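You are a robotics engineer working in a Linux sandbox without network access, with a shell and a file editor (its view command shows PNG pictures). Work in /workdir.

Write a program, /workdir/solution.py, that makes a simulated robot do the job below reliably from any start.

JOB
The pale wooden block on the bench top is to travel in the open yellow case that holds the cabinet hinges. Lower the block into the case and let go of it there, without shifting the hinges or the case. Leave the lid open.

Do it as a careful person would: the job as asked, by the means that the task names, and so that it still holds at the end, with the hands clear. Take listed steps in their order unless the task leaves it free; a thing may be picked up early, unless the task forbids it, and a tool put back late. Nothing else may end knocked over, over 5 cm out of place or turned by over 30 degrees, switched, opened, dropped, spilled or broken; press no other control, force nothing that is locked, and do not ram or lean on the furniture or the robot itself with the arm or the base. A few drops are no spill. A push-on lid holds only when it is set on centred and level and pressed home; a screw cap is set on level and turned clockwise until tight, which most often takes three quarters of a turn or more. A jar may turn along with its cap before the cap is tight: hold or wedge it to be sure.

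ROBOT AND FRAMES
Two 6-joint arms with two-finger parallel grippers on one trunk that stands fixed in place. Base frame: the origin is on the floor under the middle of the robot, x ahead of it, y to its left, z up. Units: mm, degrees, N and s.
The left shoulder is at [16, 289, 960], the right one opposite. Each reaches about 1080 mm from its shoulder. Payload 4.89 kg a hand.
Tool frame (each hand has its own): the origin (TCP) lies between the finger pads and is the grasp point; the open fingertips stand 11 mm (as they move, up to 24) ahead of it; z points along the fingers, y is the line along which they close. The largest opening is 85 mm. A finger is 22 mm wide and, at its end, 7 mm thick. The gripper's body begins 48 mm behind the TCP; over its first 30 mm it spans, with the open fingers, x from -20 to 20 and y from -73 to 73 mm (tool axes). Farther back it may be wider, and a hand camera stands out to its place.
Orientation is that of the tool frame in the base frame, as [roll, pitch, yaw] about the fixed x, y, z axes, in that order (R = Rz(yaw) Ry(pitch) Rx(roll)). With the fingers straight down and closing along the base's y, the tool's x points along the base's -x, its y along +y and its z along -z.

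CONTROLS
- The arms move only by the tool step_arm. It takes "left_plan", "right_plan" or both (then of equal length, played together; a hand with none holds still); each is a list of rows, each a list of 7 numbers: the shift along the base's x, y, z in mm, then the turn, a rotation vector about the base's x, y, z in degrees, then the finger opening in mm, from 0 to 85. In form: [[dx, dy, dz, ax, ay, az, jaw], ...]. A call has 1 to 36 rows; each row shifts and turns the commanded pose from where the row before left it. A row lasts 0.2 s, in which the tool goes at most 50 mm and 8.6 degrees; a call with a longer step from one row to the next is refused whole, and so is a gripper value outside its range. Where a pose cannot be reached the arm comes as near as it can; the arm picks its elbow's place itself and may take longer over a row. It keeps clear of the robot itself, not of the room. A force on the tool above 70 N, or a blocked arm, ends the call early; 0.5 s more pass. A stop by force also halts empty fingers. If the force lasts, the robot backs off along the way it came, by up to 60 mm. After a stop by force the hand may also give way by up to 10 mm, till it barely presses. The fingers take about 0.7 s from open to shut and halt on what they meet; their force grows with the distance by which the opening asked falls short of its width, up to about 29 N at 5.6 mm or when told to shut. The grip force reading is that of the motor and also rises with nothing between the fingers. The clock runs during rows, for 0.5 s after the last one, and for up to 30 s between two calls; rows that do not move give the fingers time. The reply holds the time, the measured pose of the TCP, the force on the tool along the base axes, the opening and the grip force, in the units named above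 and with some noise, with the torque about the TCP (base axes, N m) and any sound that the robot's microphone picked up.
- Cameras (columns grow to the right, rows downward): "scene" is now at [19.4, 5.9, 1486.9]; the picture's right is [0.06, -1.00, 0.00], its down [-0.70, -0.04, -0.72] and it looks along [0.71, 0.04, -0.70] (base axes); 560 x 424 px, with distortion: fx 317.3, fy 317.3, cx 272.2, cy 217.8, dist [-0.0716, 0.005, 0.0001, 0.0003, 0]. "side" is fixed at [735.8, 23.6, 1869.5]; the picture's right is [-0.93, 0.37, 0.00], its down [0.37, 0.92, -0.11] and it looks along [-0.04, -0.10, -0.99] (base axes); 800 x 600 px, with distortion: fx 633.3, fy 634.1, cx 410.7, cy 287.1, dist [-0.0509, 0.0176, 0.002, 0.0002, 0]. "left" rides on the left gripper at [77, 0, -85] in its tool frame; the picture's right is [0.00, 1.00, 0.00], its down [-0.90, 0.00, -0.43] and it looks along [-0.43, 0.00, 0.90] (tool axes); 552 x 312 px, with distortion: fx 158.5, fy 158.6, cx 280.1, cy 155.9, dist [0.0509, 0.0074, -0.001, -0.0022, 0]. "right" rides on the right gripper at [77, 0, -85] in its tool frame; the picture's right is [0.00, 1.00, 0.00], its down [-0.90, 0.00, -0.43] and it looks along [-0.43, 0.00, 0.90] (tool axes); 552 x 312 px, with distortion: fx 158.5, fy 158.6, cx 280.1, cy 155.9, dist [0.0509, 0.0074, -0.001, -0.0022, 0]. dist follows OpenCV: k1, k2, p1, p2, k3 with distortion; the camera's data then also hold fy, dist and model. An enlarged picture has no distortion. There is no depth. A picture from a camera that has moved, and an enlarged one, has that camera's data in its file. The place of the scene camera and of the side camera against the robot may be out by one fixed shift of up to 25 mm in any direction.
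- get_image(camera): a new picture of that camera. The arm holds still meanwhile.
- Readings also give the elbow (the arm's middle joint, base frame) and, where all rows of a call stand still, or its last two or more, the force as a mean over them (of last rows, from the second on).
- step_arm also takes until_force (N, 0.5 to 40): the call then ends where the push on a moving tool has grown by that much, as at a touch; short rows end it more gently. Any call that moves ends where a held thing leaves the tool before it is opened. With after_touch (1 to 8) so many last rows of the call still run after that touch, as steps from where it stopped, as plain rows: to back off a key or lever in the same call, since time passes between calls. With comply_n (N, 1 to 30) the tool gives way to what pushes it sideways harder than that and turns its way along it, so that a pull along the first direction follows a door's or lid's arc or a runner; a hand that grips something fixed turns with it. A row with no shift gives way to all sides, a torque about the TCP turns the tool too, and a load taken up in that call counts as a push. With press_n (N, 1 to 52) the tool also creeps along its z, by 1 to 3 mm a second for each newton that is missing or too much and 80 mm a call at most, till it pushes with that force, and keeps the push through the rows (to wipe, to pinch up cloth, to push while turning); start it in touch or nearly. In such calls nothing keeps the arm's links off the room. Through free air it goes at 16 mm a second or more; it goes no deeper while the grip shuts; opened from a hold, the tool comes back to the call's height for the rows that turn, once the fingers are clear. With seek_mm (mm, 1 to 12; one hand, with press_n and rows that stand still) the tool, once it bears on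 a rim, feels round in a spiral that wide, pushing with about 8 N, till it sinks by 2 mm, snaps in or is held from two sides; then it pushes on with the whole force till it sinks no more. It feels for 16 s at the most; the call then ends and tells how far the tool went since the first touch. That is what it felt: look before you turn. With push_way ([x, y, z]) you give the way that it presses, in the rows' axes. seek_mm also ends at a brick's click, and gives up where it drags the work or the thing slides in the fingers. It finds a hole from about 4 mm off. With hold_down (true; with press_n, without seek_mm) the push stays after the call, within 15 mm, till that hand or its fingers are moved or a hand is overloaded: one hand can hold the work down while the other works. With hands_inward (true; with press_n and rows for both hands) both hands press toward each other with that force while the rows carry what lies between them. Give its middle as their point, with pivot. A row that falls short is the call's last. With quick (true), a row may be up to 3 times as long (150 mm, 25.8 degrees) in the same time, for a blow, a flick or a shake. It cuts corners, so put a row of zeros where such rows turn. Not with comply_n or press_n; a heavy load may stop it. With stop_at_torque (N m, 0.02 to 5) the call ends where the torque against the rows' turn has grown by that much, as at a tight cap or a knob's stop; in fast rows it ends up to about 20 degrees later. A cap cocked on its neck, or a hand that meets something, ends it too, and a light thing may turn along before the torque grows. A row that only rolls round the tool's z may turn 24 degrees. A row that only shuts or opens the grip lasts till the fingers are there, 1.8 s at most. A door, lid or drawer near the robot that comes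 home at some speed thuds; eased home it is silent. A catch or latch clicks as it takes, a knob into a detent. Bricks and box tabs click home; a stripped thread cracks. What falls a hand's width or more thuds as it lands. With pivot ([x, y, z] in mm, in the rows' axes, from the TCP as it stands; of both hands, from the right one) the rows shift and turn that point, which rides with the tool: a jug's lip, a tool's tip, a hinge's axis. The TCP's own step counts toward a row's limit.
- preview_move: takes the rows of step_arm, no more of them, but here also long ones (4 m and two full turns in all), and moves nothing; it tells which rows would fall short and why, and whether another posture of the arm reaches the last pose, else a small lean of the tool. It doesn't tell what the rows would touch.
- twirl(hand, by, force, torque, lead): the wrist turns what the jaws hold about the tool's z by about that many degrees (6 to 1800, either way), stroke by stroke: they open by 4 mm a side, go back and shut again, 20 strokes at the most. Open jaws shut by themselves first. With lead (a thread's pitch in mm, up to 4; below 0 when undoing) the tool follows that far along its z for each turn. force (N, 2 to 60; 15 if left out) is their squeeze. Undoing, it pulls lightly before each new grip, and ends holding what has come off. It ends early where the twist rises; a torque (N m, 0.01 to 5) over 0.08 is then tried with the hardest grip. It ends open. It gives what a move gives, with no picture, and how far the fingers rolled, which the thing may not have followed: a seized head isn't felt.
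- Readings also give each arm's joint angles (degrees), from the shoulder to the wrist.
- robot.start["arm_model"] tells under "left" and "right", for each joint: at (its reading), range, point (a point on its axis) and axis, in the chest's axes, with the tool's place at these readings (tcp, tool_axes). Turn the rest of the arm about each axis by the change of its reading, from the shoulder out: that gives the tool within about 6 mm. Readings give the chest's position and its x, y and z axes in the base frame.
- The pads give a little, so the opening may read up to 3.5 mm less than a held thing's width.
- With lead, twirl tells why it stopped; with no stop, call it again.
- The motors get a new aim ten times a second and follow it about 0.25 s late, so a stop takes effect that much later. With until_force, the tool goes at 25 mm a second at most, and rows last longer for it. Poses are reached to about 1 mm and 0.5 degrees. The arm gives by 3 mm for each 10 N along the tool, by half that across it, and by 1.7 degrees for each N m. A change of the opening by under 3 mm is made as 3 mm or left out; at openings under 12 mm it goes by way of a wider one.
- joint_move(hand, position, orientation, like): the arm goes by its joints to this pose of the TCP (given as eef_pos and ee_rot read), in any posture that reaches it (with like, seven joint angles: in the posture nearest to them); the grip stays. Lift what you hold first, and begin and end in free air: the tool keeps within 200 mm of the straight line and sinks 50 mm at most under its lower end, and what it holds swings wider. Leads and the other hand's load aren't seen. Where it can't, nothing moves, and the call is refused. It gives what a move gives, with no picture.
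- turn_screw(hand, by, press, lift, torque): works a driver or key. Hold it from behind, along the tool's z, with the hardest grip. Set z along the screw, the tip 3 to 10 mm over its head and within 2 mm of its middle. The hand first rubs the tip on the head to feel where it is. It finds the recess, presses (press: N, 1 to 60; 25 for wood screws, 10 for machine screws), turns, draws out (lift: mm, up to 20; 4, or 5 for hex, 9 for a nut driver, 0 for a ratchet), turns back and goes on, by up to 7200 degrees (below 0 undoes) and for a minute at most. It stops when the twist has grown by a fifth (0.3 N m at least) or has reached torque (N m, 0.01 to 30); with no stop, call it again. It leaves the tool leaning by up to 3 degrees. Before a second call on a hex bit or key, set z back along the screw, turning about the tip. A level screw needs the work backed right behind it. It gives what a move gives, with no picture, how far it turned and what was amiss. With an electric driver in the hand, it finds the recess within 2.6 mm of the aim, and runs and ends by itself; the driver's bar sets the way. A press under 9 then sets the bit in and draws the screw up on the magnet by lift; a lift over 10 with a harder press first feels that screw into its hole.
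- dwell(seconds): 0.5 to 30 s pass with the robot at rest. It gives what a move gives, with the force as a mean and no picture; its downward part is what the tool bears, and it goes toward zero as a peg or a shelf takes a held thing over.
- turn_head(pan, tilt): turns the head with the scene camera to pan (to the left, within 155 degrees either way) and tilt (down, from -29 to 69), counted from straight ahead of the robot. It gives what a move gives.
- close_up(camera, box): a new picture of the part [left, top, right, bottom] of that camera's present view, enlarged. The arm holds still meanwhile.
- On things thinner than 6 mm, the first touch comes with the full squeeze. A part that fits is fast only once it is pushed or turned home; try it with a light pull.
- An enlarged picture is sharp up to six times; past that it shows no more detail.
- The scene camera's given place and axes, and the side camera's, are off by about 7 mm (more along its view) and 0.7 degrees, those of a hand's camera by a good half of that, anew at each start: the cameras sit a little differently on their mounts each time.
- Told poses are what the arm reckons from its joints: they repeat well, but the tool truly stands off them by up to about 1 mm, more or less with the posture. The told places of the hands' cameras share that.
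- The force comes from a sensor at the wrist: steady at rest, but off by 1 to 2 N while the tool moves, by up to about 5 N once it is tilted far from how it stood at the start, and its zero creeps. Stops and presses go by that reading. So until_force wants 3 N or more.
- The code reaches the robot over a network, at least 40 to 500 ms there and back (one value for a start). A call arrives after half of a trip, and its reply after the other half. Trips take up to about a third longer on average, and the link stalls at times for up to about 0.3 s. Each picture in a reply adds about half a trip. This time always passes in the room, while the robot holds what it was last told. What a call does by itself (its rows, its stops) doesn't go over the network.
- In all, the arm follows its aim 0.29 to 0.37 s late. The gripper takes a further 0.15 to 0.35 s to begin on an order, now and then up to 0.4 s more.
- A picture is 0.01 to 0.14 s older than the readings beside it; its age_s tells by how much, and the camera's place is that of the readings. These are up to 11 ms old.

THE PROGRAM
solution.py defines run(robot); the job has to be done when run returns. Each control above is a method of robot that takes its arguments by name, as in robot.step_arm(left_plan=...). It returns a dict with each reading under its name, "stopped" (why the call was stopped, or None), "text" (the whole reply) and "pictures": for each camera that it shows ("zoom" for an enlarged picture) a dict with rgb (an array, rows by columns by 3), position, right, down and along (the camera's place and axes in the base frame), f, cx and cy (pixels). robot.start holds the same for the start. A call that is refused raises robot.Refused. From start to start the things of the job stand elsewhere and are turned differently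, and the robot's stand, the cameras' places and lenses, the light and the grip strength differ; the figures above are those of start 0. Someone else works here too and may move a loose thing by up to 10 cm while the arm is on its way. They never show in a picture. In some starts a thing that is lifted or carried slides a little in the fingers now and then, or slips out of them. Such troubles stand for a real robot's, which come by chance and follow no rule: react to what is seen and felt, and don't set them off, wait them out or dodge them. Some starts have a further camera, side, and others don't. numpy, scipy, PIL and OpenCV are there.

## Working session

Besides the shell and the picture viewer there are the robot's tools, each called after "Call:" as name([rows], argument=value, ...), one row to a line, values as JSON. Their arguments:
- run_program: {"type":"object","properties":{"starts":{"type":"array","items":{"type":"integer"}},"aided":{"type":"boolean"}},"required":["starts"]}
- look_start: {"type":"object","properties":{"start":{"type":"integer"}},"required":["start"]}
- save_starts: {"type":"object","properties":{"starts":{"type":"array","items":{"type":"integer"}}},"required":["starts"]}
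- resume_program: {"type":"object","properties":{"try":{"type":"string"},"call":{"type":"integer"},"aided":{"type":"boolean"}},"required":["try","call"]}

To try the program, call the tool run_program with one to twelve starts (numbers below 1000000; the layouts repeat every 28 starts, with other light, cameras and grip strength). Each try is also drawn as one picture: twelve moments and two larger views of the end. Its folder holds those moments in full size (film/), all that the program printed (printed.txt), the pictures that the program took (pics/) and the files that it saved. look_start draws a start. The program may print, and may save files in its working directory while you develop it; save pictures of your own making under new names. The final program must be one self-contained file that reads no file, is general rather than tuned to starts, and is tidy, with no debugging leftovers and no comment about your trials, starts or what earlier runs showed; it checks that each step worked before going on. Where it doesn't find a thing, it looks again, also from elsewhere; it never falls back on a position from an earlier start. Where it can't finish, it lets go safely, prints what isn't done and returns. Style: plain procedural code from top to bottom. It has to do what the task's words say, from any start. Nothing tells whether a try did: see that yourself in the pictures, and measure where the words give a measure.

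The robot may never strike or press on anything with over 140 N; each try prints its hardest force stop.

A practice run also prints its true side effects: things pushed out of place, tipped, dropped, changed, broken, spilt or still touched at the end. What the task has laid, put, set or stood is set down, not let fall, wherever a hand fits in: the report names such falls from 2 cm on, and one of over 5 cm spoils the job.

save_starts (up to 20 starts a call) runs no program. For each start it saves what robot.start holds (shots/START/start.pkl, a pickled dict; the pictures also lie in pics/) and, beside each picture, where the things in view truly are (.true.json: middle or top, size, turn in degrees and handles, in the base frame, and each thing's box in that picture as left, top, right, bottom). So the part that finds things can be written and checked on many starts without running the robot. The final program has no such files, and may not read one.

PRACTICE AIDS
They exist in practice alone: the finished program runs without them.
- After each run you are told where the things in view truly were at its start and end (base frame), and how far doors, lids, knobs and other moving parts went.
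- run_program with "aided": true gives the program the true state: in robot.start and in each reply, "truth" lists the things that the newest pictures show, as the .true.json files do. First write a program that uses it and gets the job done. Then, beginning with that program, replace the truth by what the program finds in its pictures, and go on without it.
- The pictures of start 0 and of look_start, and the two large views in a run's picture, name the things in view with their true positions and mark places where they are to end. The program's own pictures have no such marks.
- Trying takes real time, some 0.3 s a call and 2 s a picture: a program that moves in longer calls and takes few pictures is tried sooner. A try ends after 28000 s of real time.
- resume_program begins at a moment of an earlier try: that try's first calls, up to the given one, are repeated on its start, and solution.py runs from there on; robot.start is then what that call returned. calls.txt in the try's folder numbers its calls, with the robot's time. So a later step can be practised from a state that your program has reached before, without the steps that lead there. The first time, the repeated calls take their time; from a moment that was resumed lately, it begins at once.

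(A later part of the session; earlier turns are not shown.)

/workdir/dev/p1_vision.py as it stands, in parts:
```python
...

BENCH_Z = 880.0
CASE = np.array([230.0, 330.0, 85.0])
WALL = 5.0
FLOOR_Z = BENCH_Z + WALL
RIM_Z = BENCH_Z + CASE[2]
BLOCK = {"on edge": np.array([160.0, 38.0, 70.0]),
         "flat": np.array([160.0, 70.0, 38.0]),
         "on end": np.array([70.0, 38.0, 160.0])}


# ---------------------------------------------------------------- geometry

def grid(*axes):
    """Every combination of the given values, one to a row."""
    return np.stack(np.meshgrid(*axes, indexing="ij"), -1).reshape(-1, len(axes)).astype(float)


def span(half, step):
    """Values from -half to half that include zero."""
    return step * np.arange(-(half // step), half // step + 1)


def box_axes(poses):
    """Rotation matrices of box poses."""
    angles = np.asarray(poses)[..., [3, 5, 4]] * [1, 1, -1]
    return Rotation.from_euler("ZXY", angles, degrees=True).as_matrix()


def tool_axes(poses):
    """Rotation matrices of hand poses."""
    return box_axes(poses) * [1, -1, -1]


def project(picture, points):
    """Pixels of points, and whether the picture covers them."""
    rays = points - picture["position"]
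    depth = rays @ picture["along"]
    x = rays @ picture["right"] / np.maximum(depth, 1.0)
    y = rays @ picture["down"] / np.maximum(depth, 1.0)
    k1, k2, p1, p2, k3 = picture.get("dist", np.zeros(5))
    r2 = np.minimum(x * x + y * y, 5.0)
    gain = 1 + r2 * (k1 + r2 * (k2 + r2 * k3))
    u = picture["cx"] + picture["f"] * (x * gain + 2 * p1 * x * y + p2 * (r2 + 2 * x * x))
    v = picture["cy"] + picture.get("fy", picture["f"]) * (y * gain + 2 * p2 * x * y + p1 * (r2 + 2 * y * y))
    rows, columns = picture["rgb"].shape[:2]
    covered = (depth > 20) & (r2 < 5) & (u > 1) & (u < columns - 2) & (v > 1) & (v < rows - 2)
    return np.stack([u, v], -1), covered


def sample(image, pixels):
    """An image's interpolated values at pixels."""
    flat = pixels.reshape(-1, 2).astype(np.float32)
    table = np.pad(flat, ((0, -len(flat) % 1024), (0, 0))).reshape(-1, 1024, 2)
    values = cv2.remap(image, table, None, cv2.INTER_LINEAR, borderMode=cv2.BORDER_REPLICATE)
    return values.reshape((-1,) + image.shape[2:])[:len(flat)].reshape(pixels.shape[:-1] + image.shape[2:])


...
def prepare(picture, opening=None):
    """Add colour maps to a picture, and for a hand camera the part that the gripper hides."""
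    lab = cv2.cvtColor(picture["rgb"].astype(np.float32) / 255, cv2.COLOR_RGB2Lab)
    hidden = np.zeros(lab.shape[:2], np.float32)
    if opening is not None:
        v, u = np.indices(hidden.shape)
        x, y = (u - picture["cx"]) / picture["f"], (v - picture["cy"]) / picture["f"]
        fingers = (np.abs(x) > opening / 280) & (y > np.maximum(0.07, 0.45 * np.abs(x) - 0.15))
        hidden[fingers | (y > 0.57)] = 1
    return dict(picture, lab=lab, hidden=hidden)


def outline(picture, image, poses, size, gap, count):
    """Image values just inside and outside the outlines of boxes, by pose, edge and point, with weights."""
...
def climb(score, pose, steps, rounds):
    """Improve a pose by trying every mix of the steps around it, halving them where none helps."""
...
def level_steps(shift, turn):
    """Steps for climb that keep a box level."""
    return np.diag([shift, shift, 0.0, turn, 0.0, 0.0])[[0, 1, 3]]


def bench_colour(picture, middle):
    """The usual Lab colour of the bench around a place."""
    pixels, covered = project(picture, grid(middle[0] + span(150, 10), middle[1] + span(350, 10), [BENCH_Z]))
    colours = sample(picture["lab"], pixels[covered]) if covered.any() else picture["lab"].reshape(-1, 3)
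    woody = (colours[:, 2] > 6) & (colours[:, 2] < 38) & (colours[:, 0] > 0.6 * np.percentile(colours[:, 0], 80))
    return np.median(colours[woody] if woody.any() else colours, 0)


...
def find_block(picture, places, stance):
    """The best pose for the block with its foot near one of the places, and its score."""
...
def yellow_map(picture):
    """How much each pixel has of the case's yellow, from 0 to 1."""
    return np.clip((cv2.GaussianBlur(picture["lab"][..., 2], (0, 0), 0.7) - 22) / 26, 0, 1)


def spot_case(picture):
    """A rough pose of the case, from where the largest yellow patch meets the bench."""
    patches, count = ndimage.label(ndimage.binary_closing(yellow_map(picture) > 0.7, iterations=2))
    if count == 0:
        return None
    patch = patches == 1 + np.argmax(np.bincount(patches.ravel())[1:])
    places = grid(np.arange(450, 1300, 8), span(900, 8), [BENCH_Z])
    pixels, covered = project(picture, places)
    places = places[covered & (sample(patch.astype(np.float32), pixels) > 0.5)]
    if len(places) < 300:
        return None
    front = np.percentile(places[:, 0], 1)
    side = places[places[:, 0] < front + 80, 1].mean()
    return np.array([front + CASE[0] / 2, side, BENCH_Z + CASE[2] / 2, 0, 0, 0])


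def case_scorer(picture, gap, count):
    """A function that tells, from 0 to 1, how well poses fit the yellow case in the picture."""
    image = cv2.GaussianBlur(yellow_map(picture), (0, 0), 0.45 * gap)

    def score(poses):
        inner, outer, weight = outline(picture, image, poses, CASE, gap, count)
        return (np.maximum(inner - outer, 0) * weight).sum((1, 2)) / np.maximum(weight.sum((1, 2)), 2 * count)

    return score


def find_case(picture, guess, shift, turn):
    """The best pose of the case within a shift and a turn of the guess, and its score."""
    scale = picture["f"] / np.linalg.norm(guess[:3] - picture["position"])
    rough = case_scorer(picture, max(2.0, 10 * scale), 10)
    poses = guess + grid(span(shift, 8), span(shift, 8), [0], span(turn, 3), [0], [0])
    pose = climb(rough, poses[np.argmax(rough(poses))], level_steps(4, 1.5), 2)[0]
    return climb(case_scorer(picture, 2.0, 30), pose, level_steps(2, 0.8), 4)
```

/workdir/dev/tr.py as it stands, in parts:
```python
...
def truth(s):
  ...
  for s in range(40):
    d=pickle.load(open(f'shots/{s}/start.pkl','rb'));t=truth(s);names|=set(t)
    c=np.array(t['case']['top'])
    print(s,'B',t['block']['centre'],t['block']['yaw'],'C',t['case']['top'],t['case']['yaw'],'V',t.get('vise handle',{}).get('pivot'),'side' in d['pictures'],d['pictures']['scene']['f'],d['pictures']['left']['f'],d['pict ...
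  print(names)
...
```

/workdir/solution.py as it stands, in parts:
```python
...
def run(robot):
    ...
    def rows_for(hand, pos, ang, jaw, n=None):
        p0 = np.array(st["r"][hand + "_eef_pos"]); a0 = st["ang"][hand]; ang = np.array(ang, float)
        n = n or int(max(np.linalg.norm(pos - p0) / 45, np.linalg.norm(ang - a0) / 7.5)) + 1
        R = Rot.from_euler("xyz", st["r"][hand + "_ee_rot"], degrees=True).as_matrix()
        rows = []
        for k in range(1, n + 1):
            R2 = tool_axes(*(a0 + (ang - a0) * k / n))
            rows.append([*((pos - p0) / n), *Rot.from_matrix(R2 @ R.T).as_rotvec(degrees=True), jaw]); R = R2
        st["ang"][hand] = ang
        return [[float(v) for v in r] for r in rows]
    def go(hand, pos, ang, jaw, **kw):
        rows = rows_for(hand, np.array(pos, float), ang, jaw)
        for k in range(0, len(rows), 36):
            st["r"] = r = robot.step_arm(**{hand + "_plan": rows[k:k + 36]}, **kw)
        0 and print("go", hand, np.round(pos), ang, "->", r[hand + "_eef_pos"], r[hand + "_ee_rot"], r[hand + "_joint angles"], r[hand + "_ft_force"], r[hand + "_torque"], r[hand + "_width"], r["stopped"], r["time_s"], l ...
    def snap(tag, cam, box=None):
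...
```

```bash
cd /workdir; python3 - <<'E'
s=open('dev/p1_vision.py').read()
s=s.replace('''        fingers = (np.abs(x) > opening / 280) & (y > np.maximum(0.07, 0.45 * np.abs(x) - 0.15))
''','''        fingers = (np.abs(x) > opening / 280) & (y > np.maximum(0.09, 0.65 * np.abs(x) - opening / 400 - 0.04))
''')
a=s.index('BENCH_Z = 880.0');b=s.index('# ---------------------------------------------------------------- geometry')
s=s[:a]+'''BENCH_Z = 880.0
CASE = np.array([230.0, 330.0, 85.0])
LID = np.array([235.0, 330.0, 10.0])
LID_ON_CASE = np.array([148.0, 0.0, 160.0])
WALL = 5.0
FLOOR_Z = BENCH_Z + WALL
RIM_Z = BENCH_Z + CASE[2]
BLOCK = {"on edge": np.array([160.0, 38.0, 70.0]),
         "flat": np.array([160.0, 70.0, 38.0]),
         "on end": np.array([70.0, 38.0, 160.0])}

SIDE = {"left": 1, "right": -1}
GRIP_DEPTH = 9.0
MAX_TILT = 41.0
CLEAR_OF_BLOCK = 45.0
CARRY_Z = 1060.0
MAP_X, MAP_Y, MAP_CELL = np.arange(480.0, 1250.0, 10.0), np.arange(-800.0, 800.0, 10.0), 10.0
# Corners of the open gripper, its camera and the wrist, in the tool frame.
HAND_SHAPE = np.array([[x, y * side, z] for side in (-1, 0, 1) for x, y, z in [
    (-11, 42, 18), (11, 42, 18), (-14, 66, -33), (14, 66, -33), (-20, 72, -75), (20, 72, -75),
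    (-57, 22, -90), (-40, 38, -115), (40, 38, -115), (62, 16, -88), (96, 16, -88),
    (-42, 40, -160), (42, 40, -160), (-55, 55, -215), (55, 55, -215)]], float)


'''+s[b:]
s=s.replace('''def project(picture''','''def shifted(poses, x=0.0, y=0.0, z=0.0, yaw=0.0, pitch=0.0):
    """Poses moved along their own level axes and turned."""
    poses = np.array(poses, float)
    cos, sin = np.cos(np.radians(poses[..., 3])), np.sin(np.radians(poses[..., 3]))
    change = np.broadcast_arrays(x * cos - y * sin, x * sin + y * cos, z, yaw, pitch, 0.0)
    return poses + np.stack(change, -1)


def local(pose, points):
    """Points in the frame of a box's pose."""
    return (np.asarray(points)[..., :3] - pose[:3]) @ box_axes(pose)


def half_turn(angle):
    """An angle between undirected lines, from -90 to 90."""
    return (angle + 90) % 180 - 90


def project(picture''')
a=s.index('def spot_case')
s=s[:a]+'''def spot_case(picture):
    """A rough pose of the case, from where the largest yellow patch meets the bench."""
    yellowness = cv2.GaussianBlur(picture["lab"][..., 2], (0, 0), 0.7)
    limit = 0.7 * bench_colour(picture, [850, 0])[2] + 22
    patches, count = ndimage.label(ndimage.binary_closing(yellowness > limit, iterations=2))
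    if count == 0:
        return None
    patch = patches == 1 + np.argmax(np.bincount(patches.ravel())[1:])
    places = grid(np.arange(500, 1300, 8), span(900, 8), [BENCH_Z])
    pixels, covered = project(picture, places)
    places = places[covered & (sample(patch.astype(np.float32), pixels) > 0.5)]
    if len(places) < 300:
        return None
    front = np.percentile(places[:, 0], 2)
    side = np.median(places[places[:, 0] < front + 100, 1])
    return np.array([front + CASE[0] / 2, side, BENCH_Z + CASE[2] / 2, 0, 0, 0])


def case_scorer(picture, gap, count, with_lid):
    """A function that tells, from 0 to 1, how well poses fit the yellow case in the picture."""
    image = cv2.GaussianBlur(yellow_map(picture), (0, 0), 0.45 * gap)

    def score(poses):
        parts = [(poses, CASE)] + [(shifted(poses, *LID_ON_CASE, pitch=80), LID)] * with_lid
        outlines = [outline(picture, image, boxes, size, gap, count) for boxes, size in parts]
        inner, outer, weight = np.concatenate(outlines, axis=2)
        return (np.maximum(inner - outer, 0) * weight).sum((1, 2)) / np.maximum(weight.sum((1, 2)), 1.5 * count)

    return score


def find_case(picture, guess, shift, turn, with_lid=False):
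    """The best pose of the case within a shift and a turn of the guess, and its score."""
    scale = picture["f"] / np.linalg.norm(guess[:3] - picture["position"])
    rough = case_scorer(picture, max(2.0, 8 * scale), 10, with_lid)
    poses = guess + grid(span(shift, 8), span(shift, 8), [0], span(turn, 3), [0], [0])
    pose = climb(rough, poses[np.argmax(rough(poses))], level_steps(4, 1.5), 2)[0]
    return climb(case_scorer(picture, 2.5, 30, with_lid), pose, level_steps(2, 0.8), 4)


def camera_error(picture, case):
    """The shift of a far camera that makes its picture agree with the case's known pose."""
    rough = case_scorer(picture, 3.0, 10, True)
    poses = case + grid(span(64, 8), span(56, 8), span(32, 8), [0], [0], [0])
    pose = climb(case_scorer(picture, 2.0, 20, True), poses[np.argmax(rough(poses))], 4 * np.eye(6)[:3], 3)[0]
    return case[:3] - pose[:3]


def find_hinges(picture, case):
    """Points of the hinges, in the case's frame: what is grey on its floor."""
    xs, ys = span(CASE[0] / 2 - 15, 2), span(CASE[1] / 2 - 15, 2)
    points = grid(xs, ys, [FLOOR_Z + 3 - case[2]])
    pixels, covered = project(picture, case[:3] + points @ box_axes(case).T)
    eye = local(case, picture["position"])
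    at_rim = points + (eye - points) * (CASE[2] / 2 - points[0, 2]) / (eye[2] - points[0, 2])
    seen = covered & (sample(picture["hidden"], pixels) < 0.5) & np.all(np.abs(at_rim[:, :2]) < CASE[:2] / 2 - 10, 1)
    if seen.sum() < 0.3 * len(points):
        return points[:0]
    yellowness = sample(cv2.GaussianBlur(picture["lab"][..., 2], (0, 0), 0.6), pixels)
    metal, floor = np.percentile(yellowness[seen], [3, 50])
    grey = (seen & (yellowness < 0.6 * metal + 0.4 * floor)).reshape(len(xs), len(ys))
    patches, count = ndimage.label(ndimage.binary_opening(grey, np.ones((3, 3))))
    flat = patches.ravel()
    hinges = [k for k in range(1, count + 1)
              if np.sum(flat == k) > 100 and np.percentile(yellowness[flat == k], 30) < 0.8 * metal + 0.2 * floor]
    return points[np.isin(flat, hinges)]


def fit_held_block(picture, guess, size, steps):
    """The pose of the block in the fingers, changed from the guess by the steps only, and its score."""
    def scorer(gap):
        image = cv2.GaussianBlur(picture["lab"], (0, 0), 0.45 * gap)

        def score(poses):
            inner, outer, weight = outline(picture, image, poses, size, gap, 40)
            contrast = np.linalg.norm((inner - outer) * np.float32([0.6, 1, 1]), axis=-1)
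            return (contrast / (contrast + 12) * weight).sum((1, 2)) / np.maximum(weight.sum((1, 2)), 40)

        return score

    rough = scorer(3.0)
    poses = guess + grid(*[span(6, 1)] * len(steps)) @ steps
    return climb(scorer(1.8), poses[np.argmax(rough(poses))], steps / 2, 4)


def obstacle_heights(pictures, case):
    """How high things reach over each cell of the bench: the space that no picture shows to be clear."""
    levels = np.arange(BENCH_Z + 20, BENCH_Z + 190, 15)
    points = grid(MAP_X, MAP_Y, levels)
    filled, clear = np.zeros(len(points), bool), np.zeros(len(points), bool)
    for picture, slack in pictures:
        bench = bench_colour(picture, case)
        lab = cv2.GaussianBlur(picture["lab"], (0, 0), 1.0)
        tint = lab[..., 2] / (lab[..., 0] + 16) - bench[2] / (bench[0] + 16)
        foreign = ((tint < -0.07) & (lab[..., 0] < 0.75 * bench[0])) | (lab[..., 2] < bench[2] - 23)
        foreign = ndimage.binary_closing(ndimage.binary_opening(foreign), iterations=3)
        foreign = ndimage.binary_dilation(ndimage.binary_fill_holes(foreign), iterations=slack)
        pixels, covered = project(picture, points)
        seen = covered & (sample(picture["hidden"], pixels) < 0.5)
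        hit = sample(foreign.astype(np.float32), pixels) > 0.5
        filled |= seen & hit
        clear |= seen & ~hit
    solid = (filled & ~clear).reshape(len(MAP_X), len(MAP_Y), len(levels))
    heights = ndimage.grey_opening(np.where(solid, levels, 0.0).max(2), size=2)
    cells = local(case, grid(MAP_X, MAP_Y, [0])).reshape(len(MAP_X), len(MAP_Y), 3)
    beside, behind = np.abs(cells[..., 1]) < CASE[1] / 2 + 3, cells[..., 0] - CASE[0] / 2
    heights[beside & (behind > -CASE[0] - 55) & (behind < 0)] = RIM_Z
    heights[beside & (behind >= 0) & (behind < 70)] = RIM_Z + LID[0] + 15
    return ndimage.grey_dilation(heights, size=3)


'''
open('dev/p1_vision.py','w').write(s)
E
cat > dev/p2_plan.py <<'E'
# ---------------------------------------------------------------- planning

def arm_geometry(start, hand):
    """The lengths that decide an arm's reach, from its joint model."""
    model, chest = start["arm_model"][hand], np.array(start["chest position"])
    points, axes = np.array(model["point"]), np.array(model["axis"])
    links = points[[3, 4]] - points[[1, 3]]
    return {"base": chest + points[0] @ np.array(start["chest axes"]),
            "length": np.linalg.norm(np.cross(links, axes[1]), axis=1).sum(),
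            "offset": (points[5] - points[0]) @ axes[1],
            "wrist": abs((points[6] - points[5]) @ axes[5]),
            "tool": abs((np.array(model["tcp"]) - points[5]) @ axes[6])}


def posture(arm, poses):
    """For hand poses: the arm's bearing, its spare length, and the last joint's angle from its dead end."""
    axes = tool_axes(poses)
    wrist = poses[..., :3] - arm["tool"] * axes[..., 2] - arm["base"]
    radius = np.maximum(np.hypot(wrist[..., 0], wrist[..., 1]), abs(arm["offset"]))
    bearing = np.arctan2(wrist[..., 1], wrist[..., 0]) - np.arcsin(arm["offset"] / radius)
    across = np.stack([-np.sin(bearing), np.cos(bearing), 0 * bearing], -1)
    outward = np.cross(axes[..., 2], across)
    outward /= np.linalg.norm(outward, axis=-1, keepdims=True)
    spare = arm["length"] - np.linalg.norm(np.cross(wrist - arm["wrist"] * outward, across), axis=-1)
    roll = np.degrees(np.arctan2(np.sum(outward * axes[..., 1], -1), np.sum(outward * axes[..., 0], -1))) % 360
    return np.degrees(bearing), spare, roll


def reachable(arm, poses, spare_length=4.0):
    """Whether the arm reaches the poses with the elbow still bent and the last joint within its range."""
    _, spare, roll = posture(arm, poses)
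    return (spare > spare_length) & (np.abs(roll - 180) < 173)


def unwound(arm, pose):
    """The same hand pose with its heading counted as the last joint turns."""
    bearing, _, roll = posture(arm, pose)
    return shifted(pose, yaw=360 * np.round((bearing + roll - pose[3]) / 360))


def drawn_in(arm, pose, least=0.0):
    """The pose, drawn toward the shoulder by at least so much and until the arm is long enough."""
    way = np.r_[arm["base"][:2] - pose[:2], 0, 0, 0, 0]
    poses = pose + np.arange(least, 500, 5)[:, None] * way / np.linalg.norm(way)
    return poses[np.argmax(posture(arm, poses)[1] > 6)]


def overlap(heights, poses, points, axes=tool_axes):
    """For each pose, how deep the points that ride on it lie in obstacles."""
    world = points @ np.swapaxes(axes(poses), -1, -2) + poses[..., None, :3]
    i = np.clip(np.round((world[..., 0] - MAP_X[0]) / MAP_CELL).astype(int), 0, len(MAP_X) - 1)
    j = np.clip(np.round((world[..., 1] - MAP_Y[0]) / MAP_CELL).astype(int), 0, len(MAP_Y) - 1)
    return np.maximum(heights[i, j] + 8 - world[..., 2], 0).max(-1)


def box_shape(size):
    """Points all over a box, in its own frame."""
    return grid(*[np.linspace(-length / 2, length / 2, 2 + int(length // 45)) for length in size])


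def route(arm, heights, start, goal, shape):
    """Waypoints from start to goal that stay within reach and clear of obstacles."""
    start, goal = unwound(arm, start), unwound(arm, goal)
    routes = [[start, goal]]
    for height, back_first, back_last in grid([CARRY_Z, CARRY_Z + 70, CARRY_Z + 130], [0, 80, 160], [0, 80]):
        first, last = (shifted(pose, z=max(height - pose[2], 0)) for pose in (start, goal))
        routes.append([start, drawn_in(arm, first, back_first), drawn_in(arm, last, back_last), goal])

    def cost(waypoints):
        poses = np.concatenate([np.linspace(a, b, 16) for a, b in zip(waypoints, waypoints[1:])])
        length = np.linalg.norm(np.diff(poses[:, :3], axis=0), axis=1).sum()
        return length + 600 * overlap(heights, poses, shape).mean() + 2000 * np.sum(~reachable(arm, poses, 2.0))

    return min(routes, key=cost)


def grasp_poses(blocks, size, tilt):
    """Hand poses that hold level blocks across their width, just under the top."""
    return shifted(blocks, z=size[2] / 2 - GRIP_DEPTH, pitch=tilt)


def hand_for(blocks, grip):
    """Hand poses that bring a held block to the given poses. The grip is the hand's pose in the block's frame."""
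    cos, sin = np.cos(np.radians(blocks[..., 4])), np.sin(np.radians(blocks[..., 4]))
    return shifted(blocks, x=grip[0] * cos - grip[2] * sin, z=grip[0] * sin + grip[2] * cos, pitch=grip[4])


def block_in(hand_pose, grip):
    """The pose of the block that a hand holds with this grip."""
    block = shifted(hand_pose, pitch=-grip[4])
    block[:3] -= box_axes(block) @ grip[:3]
    return block


def seat_in_case(world, hand, grip):
    """The hand pose that stands the block between the front wall and the hinges, or None if there is none."""
    size, tilt, hinges = BLOCK["on edge"], abs(grip[4]), world["hinges"]
    nearest = -CASE[0] / 2 + WALL + np.interp(tilt, [0, 20, 30, 40], [35, 42, 50, 52])
    for along in (30, 45, 58):
        middle = SIDE[hand] * along
        beside = hinges[np.abs(hinges[:, 1] - middle) < size[0] / 2 + 15, 0]
        farthest = min(beside.min(initial=CASE[0] / 2) - size[1] / 2, nearest + 40)
        block = shifted(world["case"], (nearest + farthest) / 2, middle, FLOOR_Z + size[2] / 2 - world["case"][2],
                        yaw=-90 * SIDE[hand])
        pose = hand_for(block, grip)
        poses = np.array([pose, shifted(pose, z=CASE[2] + 20)])
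        if tilt < MAX_TILT and farthest - nearest > 6 and reachable(world["arms"][hand], poses).all():
            return pose
    return None


def seating_tilts(world, hand):
    """The tilts of a fresh grip with which this hand can stand the block in the case."""
    grips = [grasp_poses(np.zeros(6), BLOCK["on edge"], tilt) for tilt in np.arange(0, MAX_TILT, 5)]
    return [grip[4] for grip in grips if seat_in_case(world, hand, grip) is not None]


def can_stand(world, hand, poses):
    """Whether the hand reaches poses at the bench and can rise straight from them."""
    arm = world["arms"][hand]
    return reachable(arm, poses) & reachable(arm, shifted(poses, z=CLEAR_OF_BLOCK))


def choose_grasp(world, block, stance, failed):
    """The best hand and pose for taking the block, rather one that goes on to the case; None if it is out of reach."""
    best, lowest = None, np.inf
    options = grid([0, 180], [0, -7, 7], np.arange(0, 50, 5), span(24, 6))
    turn, skew, tilt, lean = options.T
    poses = grasp_poses(shifted(block, yaw=turn + skew), BLOCK[stance], tilt)
    poses[:, 5] = lean
    shared = 0.3 * np.abs(tilt - 15) + 3 * np.abs(skew) + 8 * np.abs(lean) + 4 * overlap(world["heights"], poses, HAND_SHAPE)
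    for hand in SIDE:
        cost = shared + 60 * ~np.isin(tilt, seating_tilts(world, hand))
        for failed_hand, pose in failed:
            alike = (np.cos(np.radians(poses[:, 3] - pose[3])) > 0) & (np.abs(tilt - pose[4]) < 12)
            cost = cost + 90 * (alike & (failed_hand == hand))
        cost[~can_stand(world, hand, poses)] = np.inf
        if cost.min() < lowest:
            best, lowest = (hand, poses[np.argmin(cost)]), cost.min()
    return best


def choose_rest(world, hand, grip):
    """A hand pose that stands the held block on free bench, from where one of the hands can take it to the case."""
    size, case, heights = BLOCK["on edge"], world["case"], world["heights"]
    blocks = grid(case[0] + np.arange(-105, 50, 25), case[1] + span(560, 20), [BENCH_Z + size[2] / 2],
                  np.arange(0, 360, 15), [0], [0])
    poses = hand_for(blocks, grip)
    free = can_stand(world, hand, poses) & (overlap(heights, blocks, box_shape(size + [24, 24, 0]), box_axes) == 0)
    blocks, poses = blocks[free], poses[free]
    if not len(blocks):
        return None
    onward = np.full(len(blocks), 500.0)
    for other in SIDE:
        for tilt in seating_tilts(world, other):
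            for turn in (0, 180):
                grasps = grasp_poses(shifted(blocks, yaw=turn), size, tilt)
                spare = posture(world["arms"][other], shifted(grasps, z=CLEAR_OF_BLOCK))[1]
                cost = 0.3 * tilt + 4 * overlap(heights, grasps, HAND_SHAPE) + 2 * np.maximum(20 - spare, 0)
                onward = np.where(can_stand(world, other, grasps), np.minimum(onward, cost), onward)
    distance = np.linalg.norm(poses[:, :2] - hand_pose(world, hand)[:2], axis=1)
    return poses[np.argmin(onward + 4 * overlap(heights, poses, HAND_SHAPE) + 0.05 * distance)]


E
cat > dev/p3_act.py <<'E'
# ---------------------------------------------------------------- moving

def hand_pose(world, hand):
    """A hand's measured pose."""
    axes = Rotation.from_euler("xyz", world["state"][hand + "_ee_rot"], degrees=True).as_matrix()
    heading, lean, dip = Rotation.from_matrix(axes * [1, -1, -1]).as_euler("ZXY", degrees=True)
    return np.array([*world["state"][hand + "_eef_pos"], heading, -dip, lean])


def rows_along(waypoints, jaw, pace):
    """Rows for step_arm through the waypoints, easing in and out, with pace mm to a row."""
    waypoints = np.array(waypoints)
    legs = np.diff(waypoints, axis=0)
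    effort = np.maximum(np.linalg.norm(legs[:, :3], axis=1) / pace, np.abs(legs[:, 3:]).sum(1) / 7.5) + 1e-6
    shares = np.ones(int(effort.sum()) + 2)
    shares[[0, -1]] = 0.5
    marks = np.r_[0, np.cumsum(shares)] * effort.sum() / shares.sum()
    poses = np.stack([np.interp(marks, np.r_[0, np.cumsum(effort)], column) for column in waypoints.T], 1)
    axes = tool_axes(poses)
    turns = Rotation.from_matrix(axes[1:] @ axes[:-1].transpose(0, 2, 1)).as_rotvec(degrees=True)
    return np.c_[np.diff(poses[:, :3], axis=0), turns, np.full(len(turns), jaw)].tolist()


def play(world, hand, rows, **options):
    """Run rows on one arm. Tells whether they all ran."""
    for first in range(0, len(rows), 36):
        world["state"] = world["robot"].step_arm(**{hand + "_plan": rows[first:first + 36]}, **options)
        print("   play", hand, np.round(hand_pose(world, hand), 1), [world["state"][hand + k] for k in ("_width", "_ft_force", "_torque")], world["state"]["time_s"], (world["state"]["stopped"] or "")[:110])  # dev
        if world["state"]["stopped"]:
            return False
    return True


def arrived(world, hand, goal, within=3.0):
    """Whether a hand stands at a pose."""
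    pose = hand_pose(world, hand)
    turn = Rotation.from_matrix(tool_axes(pose) @ tool_axes(goal).T).magnitude()
    return np.linalg.norm(pose[:3] - goal[:3]) < within and np.degrees(turn) < 2.5


def move(world, hand, goal, pace=30.0, **options):
    """Move a hand straight to a pose. Tells whether it went all the way."""
    arm = world["arms"][hand]
    waypoints = [unwound(arm, hand_pose(world, hand)), unwound(arm, goal)]
    return play(world, hand, rows_along(waypoints, world["jaw"][hand], pace), **options)


def travel(world, hand, goal, grip=None):
    """Move a hand, and the block if it has a grip on it, round the obstacles. Tells whether it got there."""
    shape, start = HAND_SHAPE, hand_pose(world, hand)
    if grip is not None:
        shape = np.r_[shape, (box_shape(BLOCK["on edge"]) - grip[:3]) @ tool_axes(grip)]
    waypoints = route(world["arms"][hand], world["heights"], start, goal, shape)
    if not play(world, hand, rows_along(waypoints, world["jaw"][hand], 45.0 if grip is None else 30.0)):
        return False
    return arrived(world, hand, goal) or (move(world, hand, goal) and arrived(world, hand, goal, 6.0))


def feel_down(world, hand, goal):
    """Go slowly to a pose and stop at a touch; a stop that doesn't come again was no touch. Tells whether it touched."""
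    for _ in range(4):
        before = hand_pose(world, hand)
        if move(world, hand, goal, 10.0, until_force=4.0):
            return False
        after = hand_pose(world, hand)
        if before[2] - after[2] < 2.5 or after[2] - goal[2] < 12 or (world["jaw"][hand] == 0 and not holds(world, hand)):
            break
    return True


def set_jaw(world, hand, opening):
    """Open or shut a gripper and wait for it."""
    world["jaw"][hand] = opening
    play(world, hand, [[0, 0, 0, 0, 0, 0, opening]] * 2)


def holds(world, hand):
    """Whether the shut fingers stand on something as thick as the block."""
    return world["jaw"][hand] == 0 and world["state"][hand + "_width"] > 30


def rise(world, hand, by=CLEAR_OF_BLOCK):
    """Lift a hand straight up."""
    return move(world, hand, drawn_in(world["arms"][hand], shifted(hand_pose(world, hand), z=by)), 15.0)


def park(world, hand):
    """Take an empty hand back beside the trunk, out of the head's view."""
    goal = np.array([400.0, 540.0 * SIDE[hand], 1260.0, 180.0, 0.0, 0.0])
    world["jaw"][hand] = 85.0
    if not arrived(world, hand, goal, 10.0):
        travel(world, hand, goal)


def work_with(world, hand):
    """Make room for one hand by parking the other."""
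    park(world, "right" if hand == "left" else "left")


# ---------------------------------------------------------------- looking

def hand_picture(world, hand):
    """A new picture from a hand's camera, with its place corrected as far as that is known."""
    picture = world["robot"].get_image(camera=hand)["pictures"][hand]
    position = picture["position"] + world["camera shift"][hand] * picture["right"]
    return prepare(dict(picture, position=position), world["state"][hand + "_width"])


def head_pictures(world, pan):
    """With the arms parked, the head's whole view and enlarged views of the bench in it."""
    robot = world["robot"]
    for hand in SIDE:
        park(world, hand)
    world["state"] = robot.turn_head(pan=pan, tilt=36)
    whole = prepare(robot.get_image(camera="scene")["pictures"]["scene"])
    rows, columns = whole["rgb"].shape[:2]
    enlarged = []
    for side in (270, -230):
        corners = project(whole, grid([620, 1120], [side - 300, side + 300], [BENCH_Z, BENCH_Z + 160]))[0]
        low = np.clip(corners.min(0), 0, [columns - 120, rows - 90])
        high = np.clip(corners.max(0), low + [120, 90], [columns, rows])
        reply = robot.close_up(camera="scene", box=[int(value) for value in (*low, *high)])
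        enlarged.append(prepare(reply["pictures"]["zoom"]))
    return whole, enlarged


def view_case(world, guess, back):
    """Look down into the case with the hand that gets there best. Gives the hand, the case and the hinges, or None."""
    views = []
    for hand, side in SIDE.items():
        wanted = shifted(guess, -back, 140 * side, 1110 - guess[2], yaw=-90 * side, pitch=30)
        pose = drawn_in(world["arms"][hand], wanted)
        views.append((np.linalg.norm(pose - wanted) + 40 * (hand == "right"), hand, pose))
    _, hand, pose = min(views, key=lambda view: view[0])
    work_with(world, hand)
    travel(world, hand, pose)
    picture = hand_picture(world, hand)
    case, score = find_case(picture, guess, 104, 30)
    hinges = find_hinges(picture, case)
    print("case", hand, np.round(guess), np.round(case, 1), round(score, 2), "hinges", len(hinges), hinges[:, 0].min(initial=999))  # dev
    return (case, hinges) if score > 0.25 and len(hinges) else None


def locate_case(world):
    """Find the case and its hinges, and keep the head's pictures, lined up with the case. Tells whether it did."""
    for pan, back in ((4, 45), (-25, 80), (30, 20)):
        whole, enlarged = head_pictures(world, pan)
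        guess = spot_case(whole)
        if guess is None:
            continue
        guess = find_case(whole, guess, 64, 0, with_lid=True)[0]
        world["heights"] = obstacle_heights([], guess)
        found = view_case(world, guess, back)
        if found:
            world["case"], world["hinges"] = found
            error = camera_error(whole, world["case"])
            print("head error", np.round(error))  # dev
            world["head"] = [dict(picture, position=picture["position"] + error) for picture in enlarged]
            world["heights"] = obstacle_heights([], world["case"])
            return True
    return False


def bench_places(world, middle, half_x, half_y):
    """Places on the bench around a middle, outside the case."""
    places = grid(middle[0] + span(half_x, 7), middle[1] + span(half_y, 7), [BENCH_Z])
    inside = local(world["case"], places)
    return places[(np.abs(inside[:, 1]) > CASE[1] / 2 + 15) | (inside[:, 0] < -CASE[0] / 2 - 15)]


def best_stance(picture, places):
    """The block near the places, in the stance that fits best: its pose, its stance and its score."""
    fits = []
    for stance in BLOCK:
        pose, score = find_block(picture, places, stance)
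        fits.append((pose, stance, score))
        if score > 0.62:
            break
    return max(fits, key=lambda fit: fit[2] + 0.05 * (fit[1] == "on edge"))


def view_from_above(world, place):
    """A picture of the bench around a place, from high above."""
    hand = "left" if place[1] > -100 else "right"
    pose = drawn_in(world["arms"][hand], np.array([place[0] + 20, place[1], 1190, 180, 0, 0]), 0)
    pose[4] = -np.degrees(np.arctan2(place[0] + 20 - pose[0], 450))
    work_with(world, hand)
    world["jaw"][hand] = 85.0
    travel(world, hand, drawn_in(world["arms"][hand], pose))
    return hand_picture(world, hand)


def locate_block(world, last_seen):
    """Find the block on the bench and map the things around it. Gives its pose and stance, or None."""
    if last_seen is None:
        places = bench_places(world, [870, 0], 260, 640)
        fits = [find_block(picture, places, "on edge") for picture in world["head"]]
        print("head fits", [(np.round(p), round(s, 2)) for p, s in fits])  # dev
        hints = [pose for pose, score in sorted(fits, key=lambda fit: -fit[1]) if score > 0.4]
    else:
        hints = [last_seen]
    for hint in hints + list(grid([740, 960], [300, -50, -450])):
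        picture = view_from_above(world, hint)
        block, stance, score = best_stance(picture, bench_places(world, hint, 150, 220))
        print("above", np.round(hint[:2]), np.round(block, 1), stance, round(score, 2))  # dev
        if score > 0.55:
            world["heights"] = obstacle_heights([(view, 4) for view in world["head"]] + [(picture, 1)], world["case"])
            np.save(f"heights{world['state']['time_s']:.0f}.npy", world["heights"])  # dev
            return block, stance
    return None


def measure_grip(world, hand, grip):
    """Look at the block in the fingers. Gives the grip as it is now, and the picture."""
    picture, pose = hand_picture(world, hand), hand_pose(world, hand)
    guess = block_in(pose, grip)
    steps = np.array([shifted(guess, x=4), shifted(guess, z=3), shifted(guess, pitch=4)]) - guess
    block, score = fit_held_block(picture, guess, BLOCK["on edge"], steps)
    measured = np.r_[local(block, pose) * [1, 0, 1], 0, pose[4] - block[4], 0]
    print("grip", np.round(measured, 1), round(score, 2))  # dev
    return measured, picture


# ---------------------------------------------------------------- the job

def pick(world, block, stance, failed):
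    """Take the block. Gives the hand and its grip, or None."""
    size = BLOCK[stance]
    for _ in range(4):
        grasp = choose_grasp(world, block, stance, failed)
        print("grasp", grasp)  # dev
        if grasp is None:
            return None
        hand, pose = grasp
        work_with(world, hand)
        world["jaw"][hand] = min(size[1] + 32, 85.0)
        travel(world, hand, drawn_in(world["arms"][hand], shifted(pose, z=110)))
        seen, score = find_block(hand_picture(world, hand), bench_places(world, block, 112, 112), stance)
        print("hover", np.round(seen, 1), round(score, 2))  # dev
        if score < 0.5:
            return None
        steady = np.linalg.norm(seen[:2] - block[:2]) < 15 and abs(half_turn(seen[3] - block[3])) < 6
        block = seen
        grasp = choose_grasp(world, block, stance, failed) if steady else None
        if grasp and grasp[0] == hand and np.cos(np.radians(grasp[1][3] - pose[3])) > 0.9:
            pose = grasp[1]
            break
    else:
        return None

    travel(world, hand, drawn_in(world["arms"][hand], shifted(pose, z=90)))
    touched = feel_down(world, hand, shifted(pose, z=CLEAR_OF_BLOCK))
    if not touched:
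        seen, score = find_block(hand_picture(world, hand), bench_places(world, block, 21, 21), stance)
        print("low", np.round(seen, 1), round(score, 2))  # dev
        if score < 0.4 or abs(local(block, seen)[1]) > 7 or abs(half_turn(seen[3] - block[3])) > 7:
            rise(world, hand)
            return None
        touched = feel_down(world, hand, pose)
    if touched or not arrived(world, hand, pose, 5.0):
        failed.append((hand, pose))
        rise(world, hand, 80)
        return None

    set_jaw(world, hand, 0.0)
    if abs(world["state"][hand + "_width"] - size[1]) > 6:
        failed.append((hand, pose))
        let_go(world, hand, min(size[1] + 32, 85.0))
        return None
    picture, pose = hand_picture(world, hand), hand_pose(world, hand)
    grip = grasp_poses(np.zeros(6), size, pose[4])
    guess = block_in(pose, grip)
    steps = np.array([shifted(guess, x=3), shifted(guess, y=2), shifted(guess, z=2)]) - guess
    seen, score = fit_held_block(picture, guess, size, steps)
    along, across, up = local(guess, seen)
    print("closed", np.round([along, across, up], 1), round(score, 2))  # dev
    world["camera shift"][hand] += across
    rise(world, hand)
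    return (hand, grip) if holds(world, hand) else None


def let_go(world, hand, opening):
    """Open the fingers a little and draw them straight up."""
    set_jaw(world, hand, opening)
    set_jaw(world, hand, opening)
    rise(world, hand, 80)


def set_down(world, hand, pose):
    """Lower the block until it stands and let go. Tells whether it did; if not, the hand is back up."""
    top = hand_pose(world, hand)
    touched = feel_down(world, hand, shifted(pose, z=-10))
    print("set down", touched, np.round(hand_pose(world, hand) - pose, 1))  # dev
    if holds(world, hand) and touched and hand_pose(world, hand)[2] - pose[2] < 5:
        let_go(world, hand, world["state"][hand + "_width"] + 8)
        return True
    move(world, hand, top, 15.0)
    return False


def put_in_case(world, hand, grip):
    """Bring the block along the front wall and stand it in the case. Tells whether it did."""
    seat = seat_in_case(world, hand, grip)
    if seat is None or not travel(world, hand, drawn_in(world["arms"][hand], shifted(seat, x=-215, z=105)), grip):
        return False
    measure_grip(world, hand, grip)
    if not holds(world, hand) or not move(world, hand, shifted(seat, z=105)):
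        return False
    _, picture = measure_grip(world, hand, grip)
    case, score = find_case(picture, world["case"], 16, 3)
    print("case held", np.round(case, 1), round(score, 2))  # dev
    if score < 0.25 or not holds(world, hand):
        return False
    world["case"] = case
    seat = seat_in_case(world, hand, grip)
    if seat is None or not move(world, hand, shifted(seat, z=100)):
        return False
    return set_down(world, hand, seat)


def run(robot):
    world = {"robot": robot, "state": robot.start, "arms": {hand: arm_geometry(robot.start, hand) for hand in SIDE},
             "jaw": {hand: 85.0 for hand in SIDE}, "camera shift": {hand: 0.0 for hand in SIDE},
             "heights": np.zeros((len(MAP_X), len(MAP_Y)))}
    if not locate_case(world):
        print("Not done: the yellow case with the hinges wasn't found.")
        return
    last_seen, failed = None, []
    for _ in range(6):
        found = locate_block(world, last_seen)
        if found is None:
            print("Not done: the block wasn't found on the bench.")
            return
        last_seen, stance = found
        held = pick(world, last_seen, stance, failed)
        if held is None:
            continue
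        hand, grip = held
        if put_in_case(world, hand, grip):
            hand_picture(world, hand)
            park(world, hand)
            print("Done")
            return
        if holds(world, hand):
            rest = choose_rest(world, hand, grip)
            travel(world, hand, shifted(rest, z=CLEAR_OF_BLOCK), grip)
            set_down(world, hand, rest)
        last_seen, failed = hand_pose(world, hand), []
E
cat > dev/build.sh <<'E'
cd /workdir
cat dev/p1_vision.py dev/p2_plan.py dev/p3_act.py > solution.py
if [ "$1" = final ]; then sed -i '/  # dev$/d' solution.py; fi
python3 -m py_compile solution.py && rm -rf __pycache__
E
sh dev/build.sh; cat > dev/t3.py <<'E'
import sys,time,pickle;sys.path[:0]=['dev','.']
from solution import *
from tr import truth
for s in range(28):
    d=pickle.load(open(f'shots/{s}/start.pkl','rb'));t=truth(s)
    w={'state':d,'arms':{h:arm_geometry(d,h) for h in SIDE},'case':np.r_[t['case']['top'][:2],922.5,0,0,0],'hinges':grid([-19],span(150,10),[0])}
    p=prepare(d['pictures']['scene']);g=spot_case(p);g2,sc=find_case(p,g,64,0,True);e=camera_error(p,w['case'])
    w['heights']=obstacle_heights([],w['case'])
    b=np.r_[t['block']['centre'],t['block']['yaw'],0,0];t0=time.time()
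    h,q=choose_grasp(w,b,'on edge',[]);grip=grasp_poses(np.zeros(6),BLOCK['on edge'],q[4]);seat=seat_in_case(w,h,grip)
    o=''
    if seat is None:
        r=choose_rest(w,h,grip);o=f'rest {r.round()} -> {choose_grasp(w,block_in(r,grip),"on edge",[])}'
    print(s,(g2-w['case'])[[0,1,3]].round(),e.round(),h,q[3:].round(),None if seat is None else (seat-w['case'])[:2].round(),o,f'{time.time()-t0:.1f}')
a=w['arms']['left'];print(posture(a,hand_pose(w,'left')),d['left_joint angles'],posture(w['arms']['right'],hand_pose(w,'right')),d['right_joint angles'])
print(posture(a,np.array([855.2,-14.4,947.8,270,30.2,0])))
E
python3 dev/t3.py
```

```text
0 [-12.   6.   2.] [ 26. -10.  -6.] right [68. 15.  0.] [-54. -30.]  0.0
1 [70.  8.  1.] [  9.  -9. -26.] left [ 5. 15.  0.] [-54.  58.]  0.0
2 [-4. -2. -0.] [14.  0. -7.] left [334.  20.   0.] [-53.  58.]  0.0
3 [76. -4. -0.] [-67.   5.  -3.] left [284.  15.   0.] None rest [855. 247. 941.  45.  15.   0.] -> ('right', array([855., 247., 941.,  45.,  40.,   0.])) 0.1
4 [59. 17. -1.] [  1.  -6. -20.] left [-56.  15.   0.] [-54.  30.]  0.0
5 [45. 26.  2.] [ 21. -22. -20.] left [44. 15.  0.] None rest [855. 170. 941.  45.  15.   0.] -> ('right', array([855., 170., 941.,  45.,  30.,   0.])) 0.2
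6 [60. 10.  1.] [ 24.  -2. -26.] left [87. 30.  0.] [-49.  45.]  0.0
7 [112. -14.  11.] [  4. -12. -46.] left [83. 15.  0.] None rest [769.  50. 941.   0.  15.   0.] -> ('right', array([769.,  50., 941.,   0.,  15.,   0.])) 0.3
8 [ 1. -6. -0.] [ 16.   5. -14.] left [-142.   20.    0.] [-53.  58.]  0.0
9 [65. 17.  3.] [  2. -16. -21.] left [163.  15.   0.] [-54.  30.]  0.0
10 [ 34. -29.   5.] [ 10.  17. -16.] left [-108.   20.    0.] [-53.  58.]  0.0
11 [26. 12.  1.] [ -8. -12. -12.] right [50. 15.  0.] [-54. -30.]  0.0
12 [33. 16.  6.] [ 10. -29. -21.] left [311.  25.   0.] [-51.  45.]  0.0
13 [7. 6. 0.] [  8.  -8. -10.] right [69. 15.  0.] [-54. -30.]  0.0
14 [101.  10.  -0.] [ 10.   3. -28.] left [163.  15.   0.] [-54.  30.]  0.0
15 [74.  7.  1.] [  2. -11. -28.] right [-51.  15.   0.] [-54. -30.]  0.0
16 [24. 34.  2.] [-36. -37.   4.] left [49. 40.  0.] [-48.  45.]  0.0
17 [57. 15. -1.] [ 12.  -7. -20.] left [10. 25.  0.] None rest [855. 243. 941.  45.  25.   0.] -> ('right', array([855., 243., 941.,  45.,  40.,   0.])) 0.1
18 [47. 14.  0.] [ 28.  -7. -24.] left [-81.  25.   0.] [-51.  58.]  0.0
19 [40. -7. -1.] [  6.   4. -20.] left [-37.  25.   0.] [-51.  45.]  0.0
20 [ 6. -8. -0.] [ 7.  8. -9.] left [-141.   15.    0.] [-54.  30.]  0.0
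21 [61. 20. -0.] [  8. -12. -22.] left [66. 25.  0.] [-51.  45.]  0.0
22 [88. 28. -1.] [-12. -24. -27.] right [89. 35.  0.] [-48. -30.]  0.0
23 [76. 32. -0.] [  1. -18. -27.] left [-10.  25.   0.] [-51.  30.]  0.0
24 [24. 16.  2.] [ -6. -17.  -8.] left [-149.   15.    0.] [-54.  30.]  0.0
25 [88. 24.  0.] [  8.  -9. -28.] left [-98.  15.   0.] None rest [855. 200. 941.  15.  15.   0.] -> ('left', array([855., 200., 941.,  15.,   5.,   0.])) 0.1
26 [85. 26.  1.] [-12. -29. -24.] left [-87.  35.   0.] None rest [855.  61. 941.  30.  35.   0.] -> ('right', array([855.,  61., 941.,  30.,  15.,   0.])) 0.2
27 [ 50. -16.   1.] [  5.  18. -38.] left [-37.  40.   0.] [-48.  45.]  0.0
(np.float64(53.32207806983456), np.float64(215.28352696467527), np.float64(126.67796373528711)) [-53.3, -17.3, 0.0, 85.2, 67.9, 90.0, -53.3] (np.float64(14.495831262028139), np.float64(207.74153515744786), np.float64(165.5041898862253)) [14.5, -7.6, 0.0, 83.7, 76.2, 90.0, 14.5]
(np.float64(-12.43735332725264), np.float64(49.77168317765802), np.float64(284.31536986931))
```

```bash
cd /workdir; cat > dev/ed.py <<'E'
def sub(path,*pairs):
    s=open(path).read()
    for a,b in zip(pairs[::2],pairs[1::2]):
        assert s.count(a)==1,(s.count(a),a)
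        s=s.replace(a,b)
    open(path,'w').write(s)
def between(path,a,b,new):
    s=open(path).read();i=s.index(a);j=s.index(b,i) if b else len(s)
    open(path,'w').write(s[:i]+new+s[j:])
E
python3 - <<'E'
import sys;sys.path.insert(0,'dev')
from ed import *
sub('dev/p1_vision.py','def find_case(picture, guess, shift, turn, with_lid=False):','def find_case(picture, guess, shift, turn):',
'max(2.0, 8 * scale), 10, with_lid)','max(2.0, 8 * scale), 10, False)','2.5, 30, with_lid)','2.5, 30, False)',
'CARRY_Z = 1060.0\n','CLEAR_OF_RIM = 105.0\nCARRY_Z = 1060.0\n')
sub('dev/p2_plan.py','''def overlap(''','''def raised(arm, pose, by):
    """The pose lifted, and leaned as little as keeps it within reach."""
    poses = shifted(pose, z=by) + np.outer(sorted(span(10, 2), key=abs), [0, 0, 0, 0, 0, 1])
    spare = posture(arm, poses)[1]
    return poses[np.argmax(np.minimum(spare, 6))]


def overlap(''',
'def seat_in_case(world, hand, grip):','def seat_in_case(world, hand, grip, spare_length=2.0):',
'''        poses = np.array([pose, shifted(pose, z=CASE[2] + 20)])
        if tilt < MAX_TILT and farthest - nearest > 6 and reachable(world["arms"][hand], poses).all():''',
'''        poses = np.array([pose, raised(arm, pose, CLEAR_OF_RIM + 10)])
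        if tilt < MAX_TILT and farthest - nearest > 6 and reachable(arm, poses, spare_length).all():''',
'''    size, tilt, hinges = BLOCK["on edge"], abs(grip[4]), world["hinges"]
''','''    arm, hinges = world["arms"][hand], world["hinges"]
    size, tilt = BLOCK["on edge"], abs(grip[4])
''',
'seat_in_case(world, hand, grip) is not None]','seat_in_case(world, hand, grip, 10.0) is not None]',
'return poses[np.argmax(np.minimum(spare, 6))]','return poses[np.argmax(np.minimum(spare, 10))]')
sub('dev/p3_act.py','guess = find_case(whole, guess, 64, 0, with_lid=True)[0]','guess[:2] -= camera_error(whole, guess)[:2]',
'not move(world, hand, shifted(seat, z=105)):','not move(world, hand, raised(world["arms"][hand], seat, CLEAR_OF_RIM)):',
'not move(world, hand, shifted(seat, z=100)):','not move(world, hand, raised(world["arms"][hand], seat, CLEAR_OF_RIM)):')
sub('dev/t3.py','g2,sc=find_case(p,g,64,0,True)','g2=g.copy();g2[:2]-=camera_error(p,g)[:2]')
E
sh dev/build.sh; python3 dev/t3.py | head -28 | cut -c1-170
```

```text
0 [-26.  10.   0.] [ 26. -10.  -6.] right [68. 15.  0.] [-54. -30.]  0.0
1 [-9.  9.  0.] [  9.  -9. -26.] left [ 5. 15.  0.] [-54.  30.]  0.0
2 [-14.   0.   0.] [14.  0. -7.] left [334.  15.   0.] [-54.  30.]  0.0
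3 [70. -5.  0.] [-67.   5.  -3.] left [284.  30.   0.] [-49.  30.]  0.0
4 [-1.  6.  0.] [  1.  -6. -20.] left [-56.  15.   0.] [-54.  30.]  0.0
5 [-21.  22.   0.] [ 21. -22. -20.] left [44. 15.  0.] None rest [855. 170. 941.  45.  15.   0.] -> ('right', array([855., 170., 941.,  45.,  30.,   0.])) 0.2
6 [-24.   2.   0.] [ 24.  -2. -26.] left [87. 15.  0.] [-54.  30.]  0.0
7 [-4. 12.  0.] [  4. -12. -46.] left [83. 40.  0.] [-48.  45.]  0.0
8 [-16.  -5.   0.] [ 16.   5. -14.] left [-142.   15.    0.] [-54.  30.]  0.0
9 [-2. 16.  0.] [  2. -16. -21.] left [163.  15.   0.] [-54.  30.]  0.0
10 [-10. -17.   0.] [ 10.  17. -16.] left [-108.   15.    0.] [-54.  30.]  0.0
11 [ 8. 12.  0.] [ -8. -12. -12.] left [50. 15.  0.] [-54.  30.]  0.0
12 [-10.  29.   0.] [ 10. -29. -21.] left [131.  15.   0.] [-54.  30.]  0.0
13 [-8.  8.  0.] [  8.  -8. -10.] right [69. 15.  0.] [-54. -30.]  0.0
14 [-10.  -3.   0.] [ 10.   3. -28.] left [163.  15.   0.] [-54.  30.]  0.0
15 [-2. 11.  0.] [  2. -11. -28.] right [-51.  15.   0.] [-54. -30.]  0.0
16 [33. 37.  0.] [-36. -37.   4.] left [49. 30.  0.] [-49.  30.]  0.0
17 [-12.   7.   0.] [ 12.  -7. -20.] left [10. 35.  0.] [-48.  30.]  0.0
18 [-28.   7.   0.] [ 28.  -7. -24.] left [-81.  15.   0.] [-54.  30.]  0.0
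19 [-6. -4.  0.] [  6.   4. -20.] left [-37.  15.   0.] [-54.  45.]  0.0
20 [-7. -8.  0.] [ 7.  8. -9.] left [-141.   15.    0.] [-54.  30.]  0.0
21 [-8. 12.  0.] [  8. -12. -22.] left [66. 15.  0.] [-54.  30.]  0.0
22 [12. 24.  0.] [-12. -24. -27.] left [89. 25.  0.] [-51.  45.]  0.0
23 [-1. 18.  0.] [  1. -18. -27.] left [-10.  25.   0.] [-51.  30.]  0.0
24 [ 6. 17.  0.] [ -6. -17.  -8.] left [-149.   15.    0.] [-54.  30.]  0.0
25 [-8.  9.  0.] [  8.  -9. -28.] left [-98.  30.   0.] [-49.  30.]  0.0
26 [12. 29.  0.] [-12. -29. -24.] left [-87.  35.   0.] None rest [855.  61. 941.  30.  35.   0.] -> ('right', array([855.,  61., 941.,  30.,  15.,   0.])) 0.2
27 [ -5. -18.   0.] [  5.  18. -38.] left [-37.  30.   0.] [-49.  30.]  0.0
```

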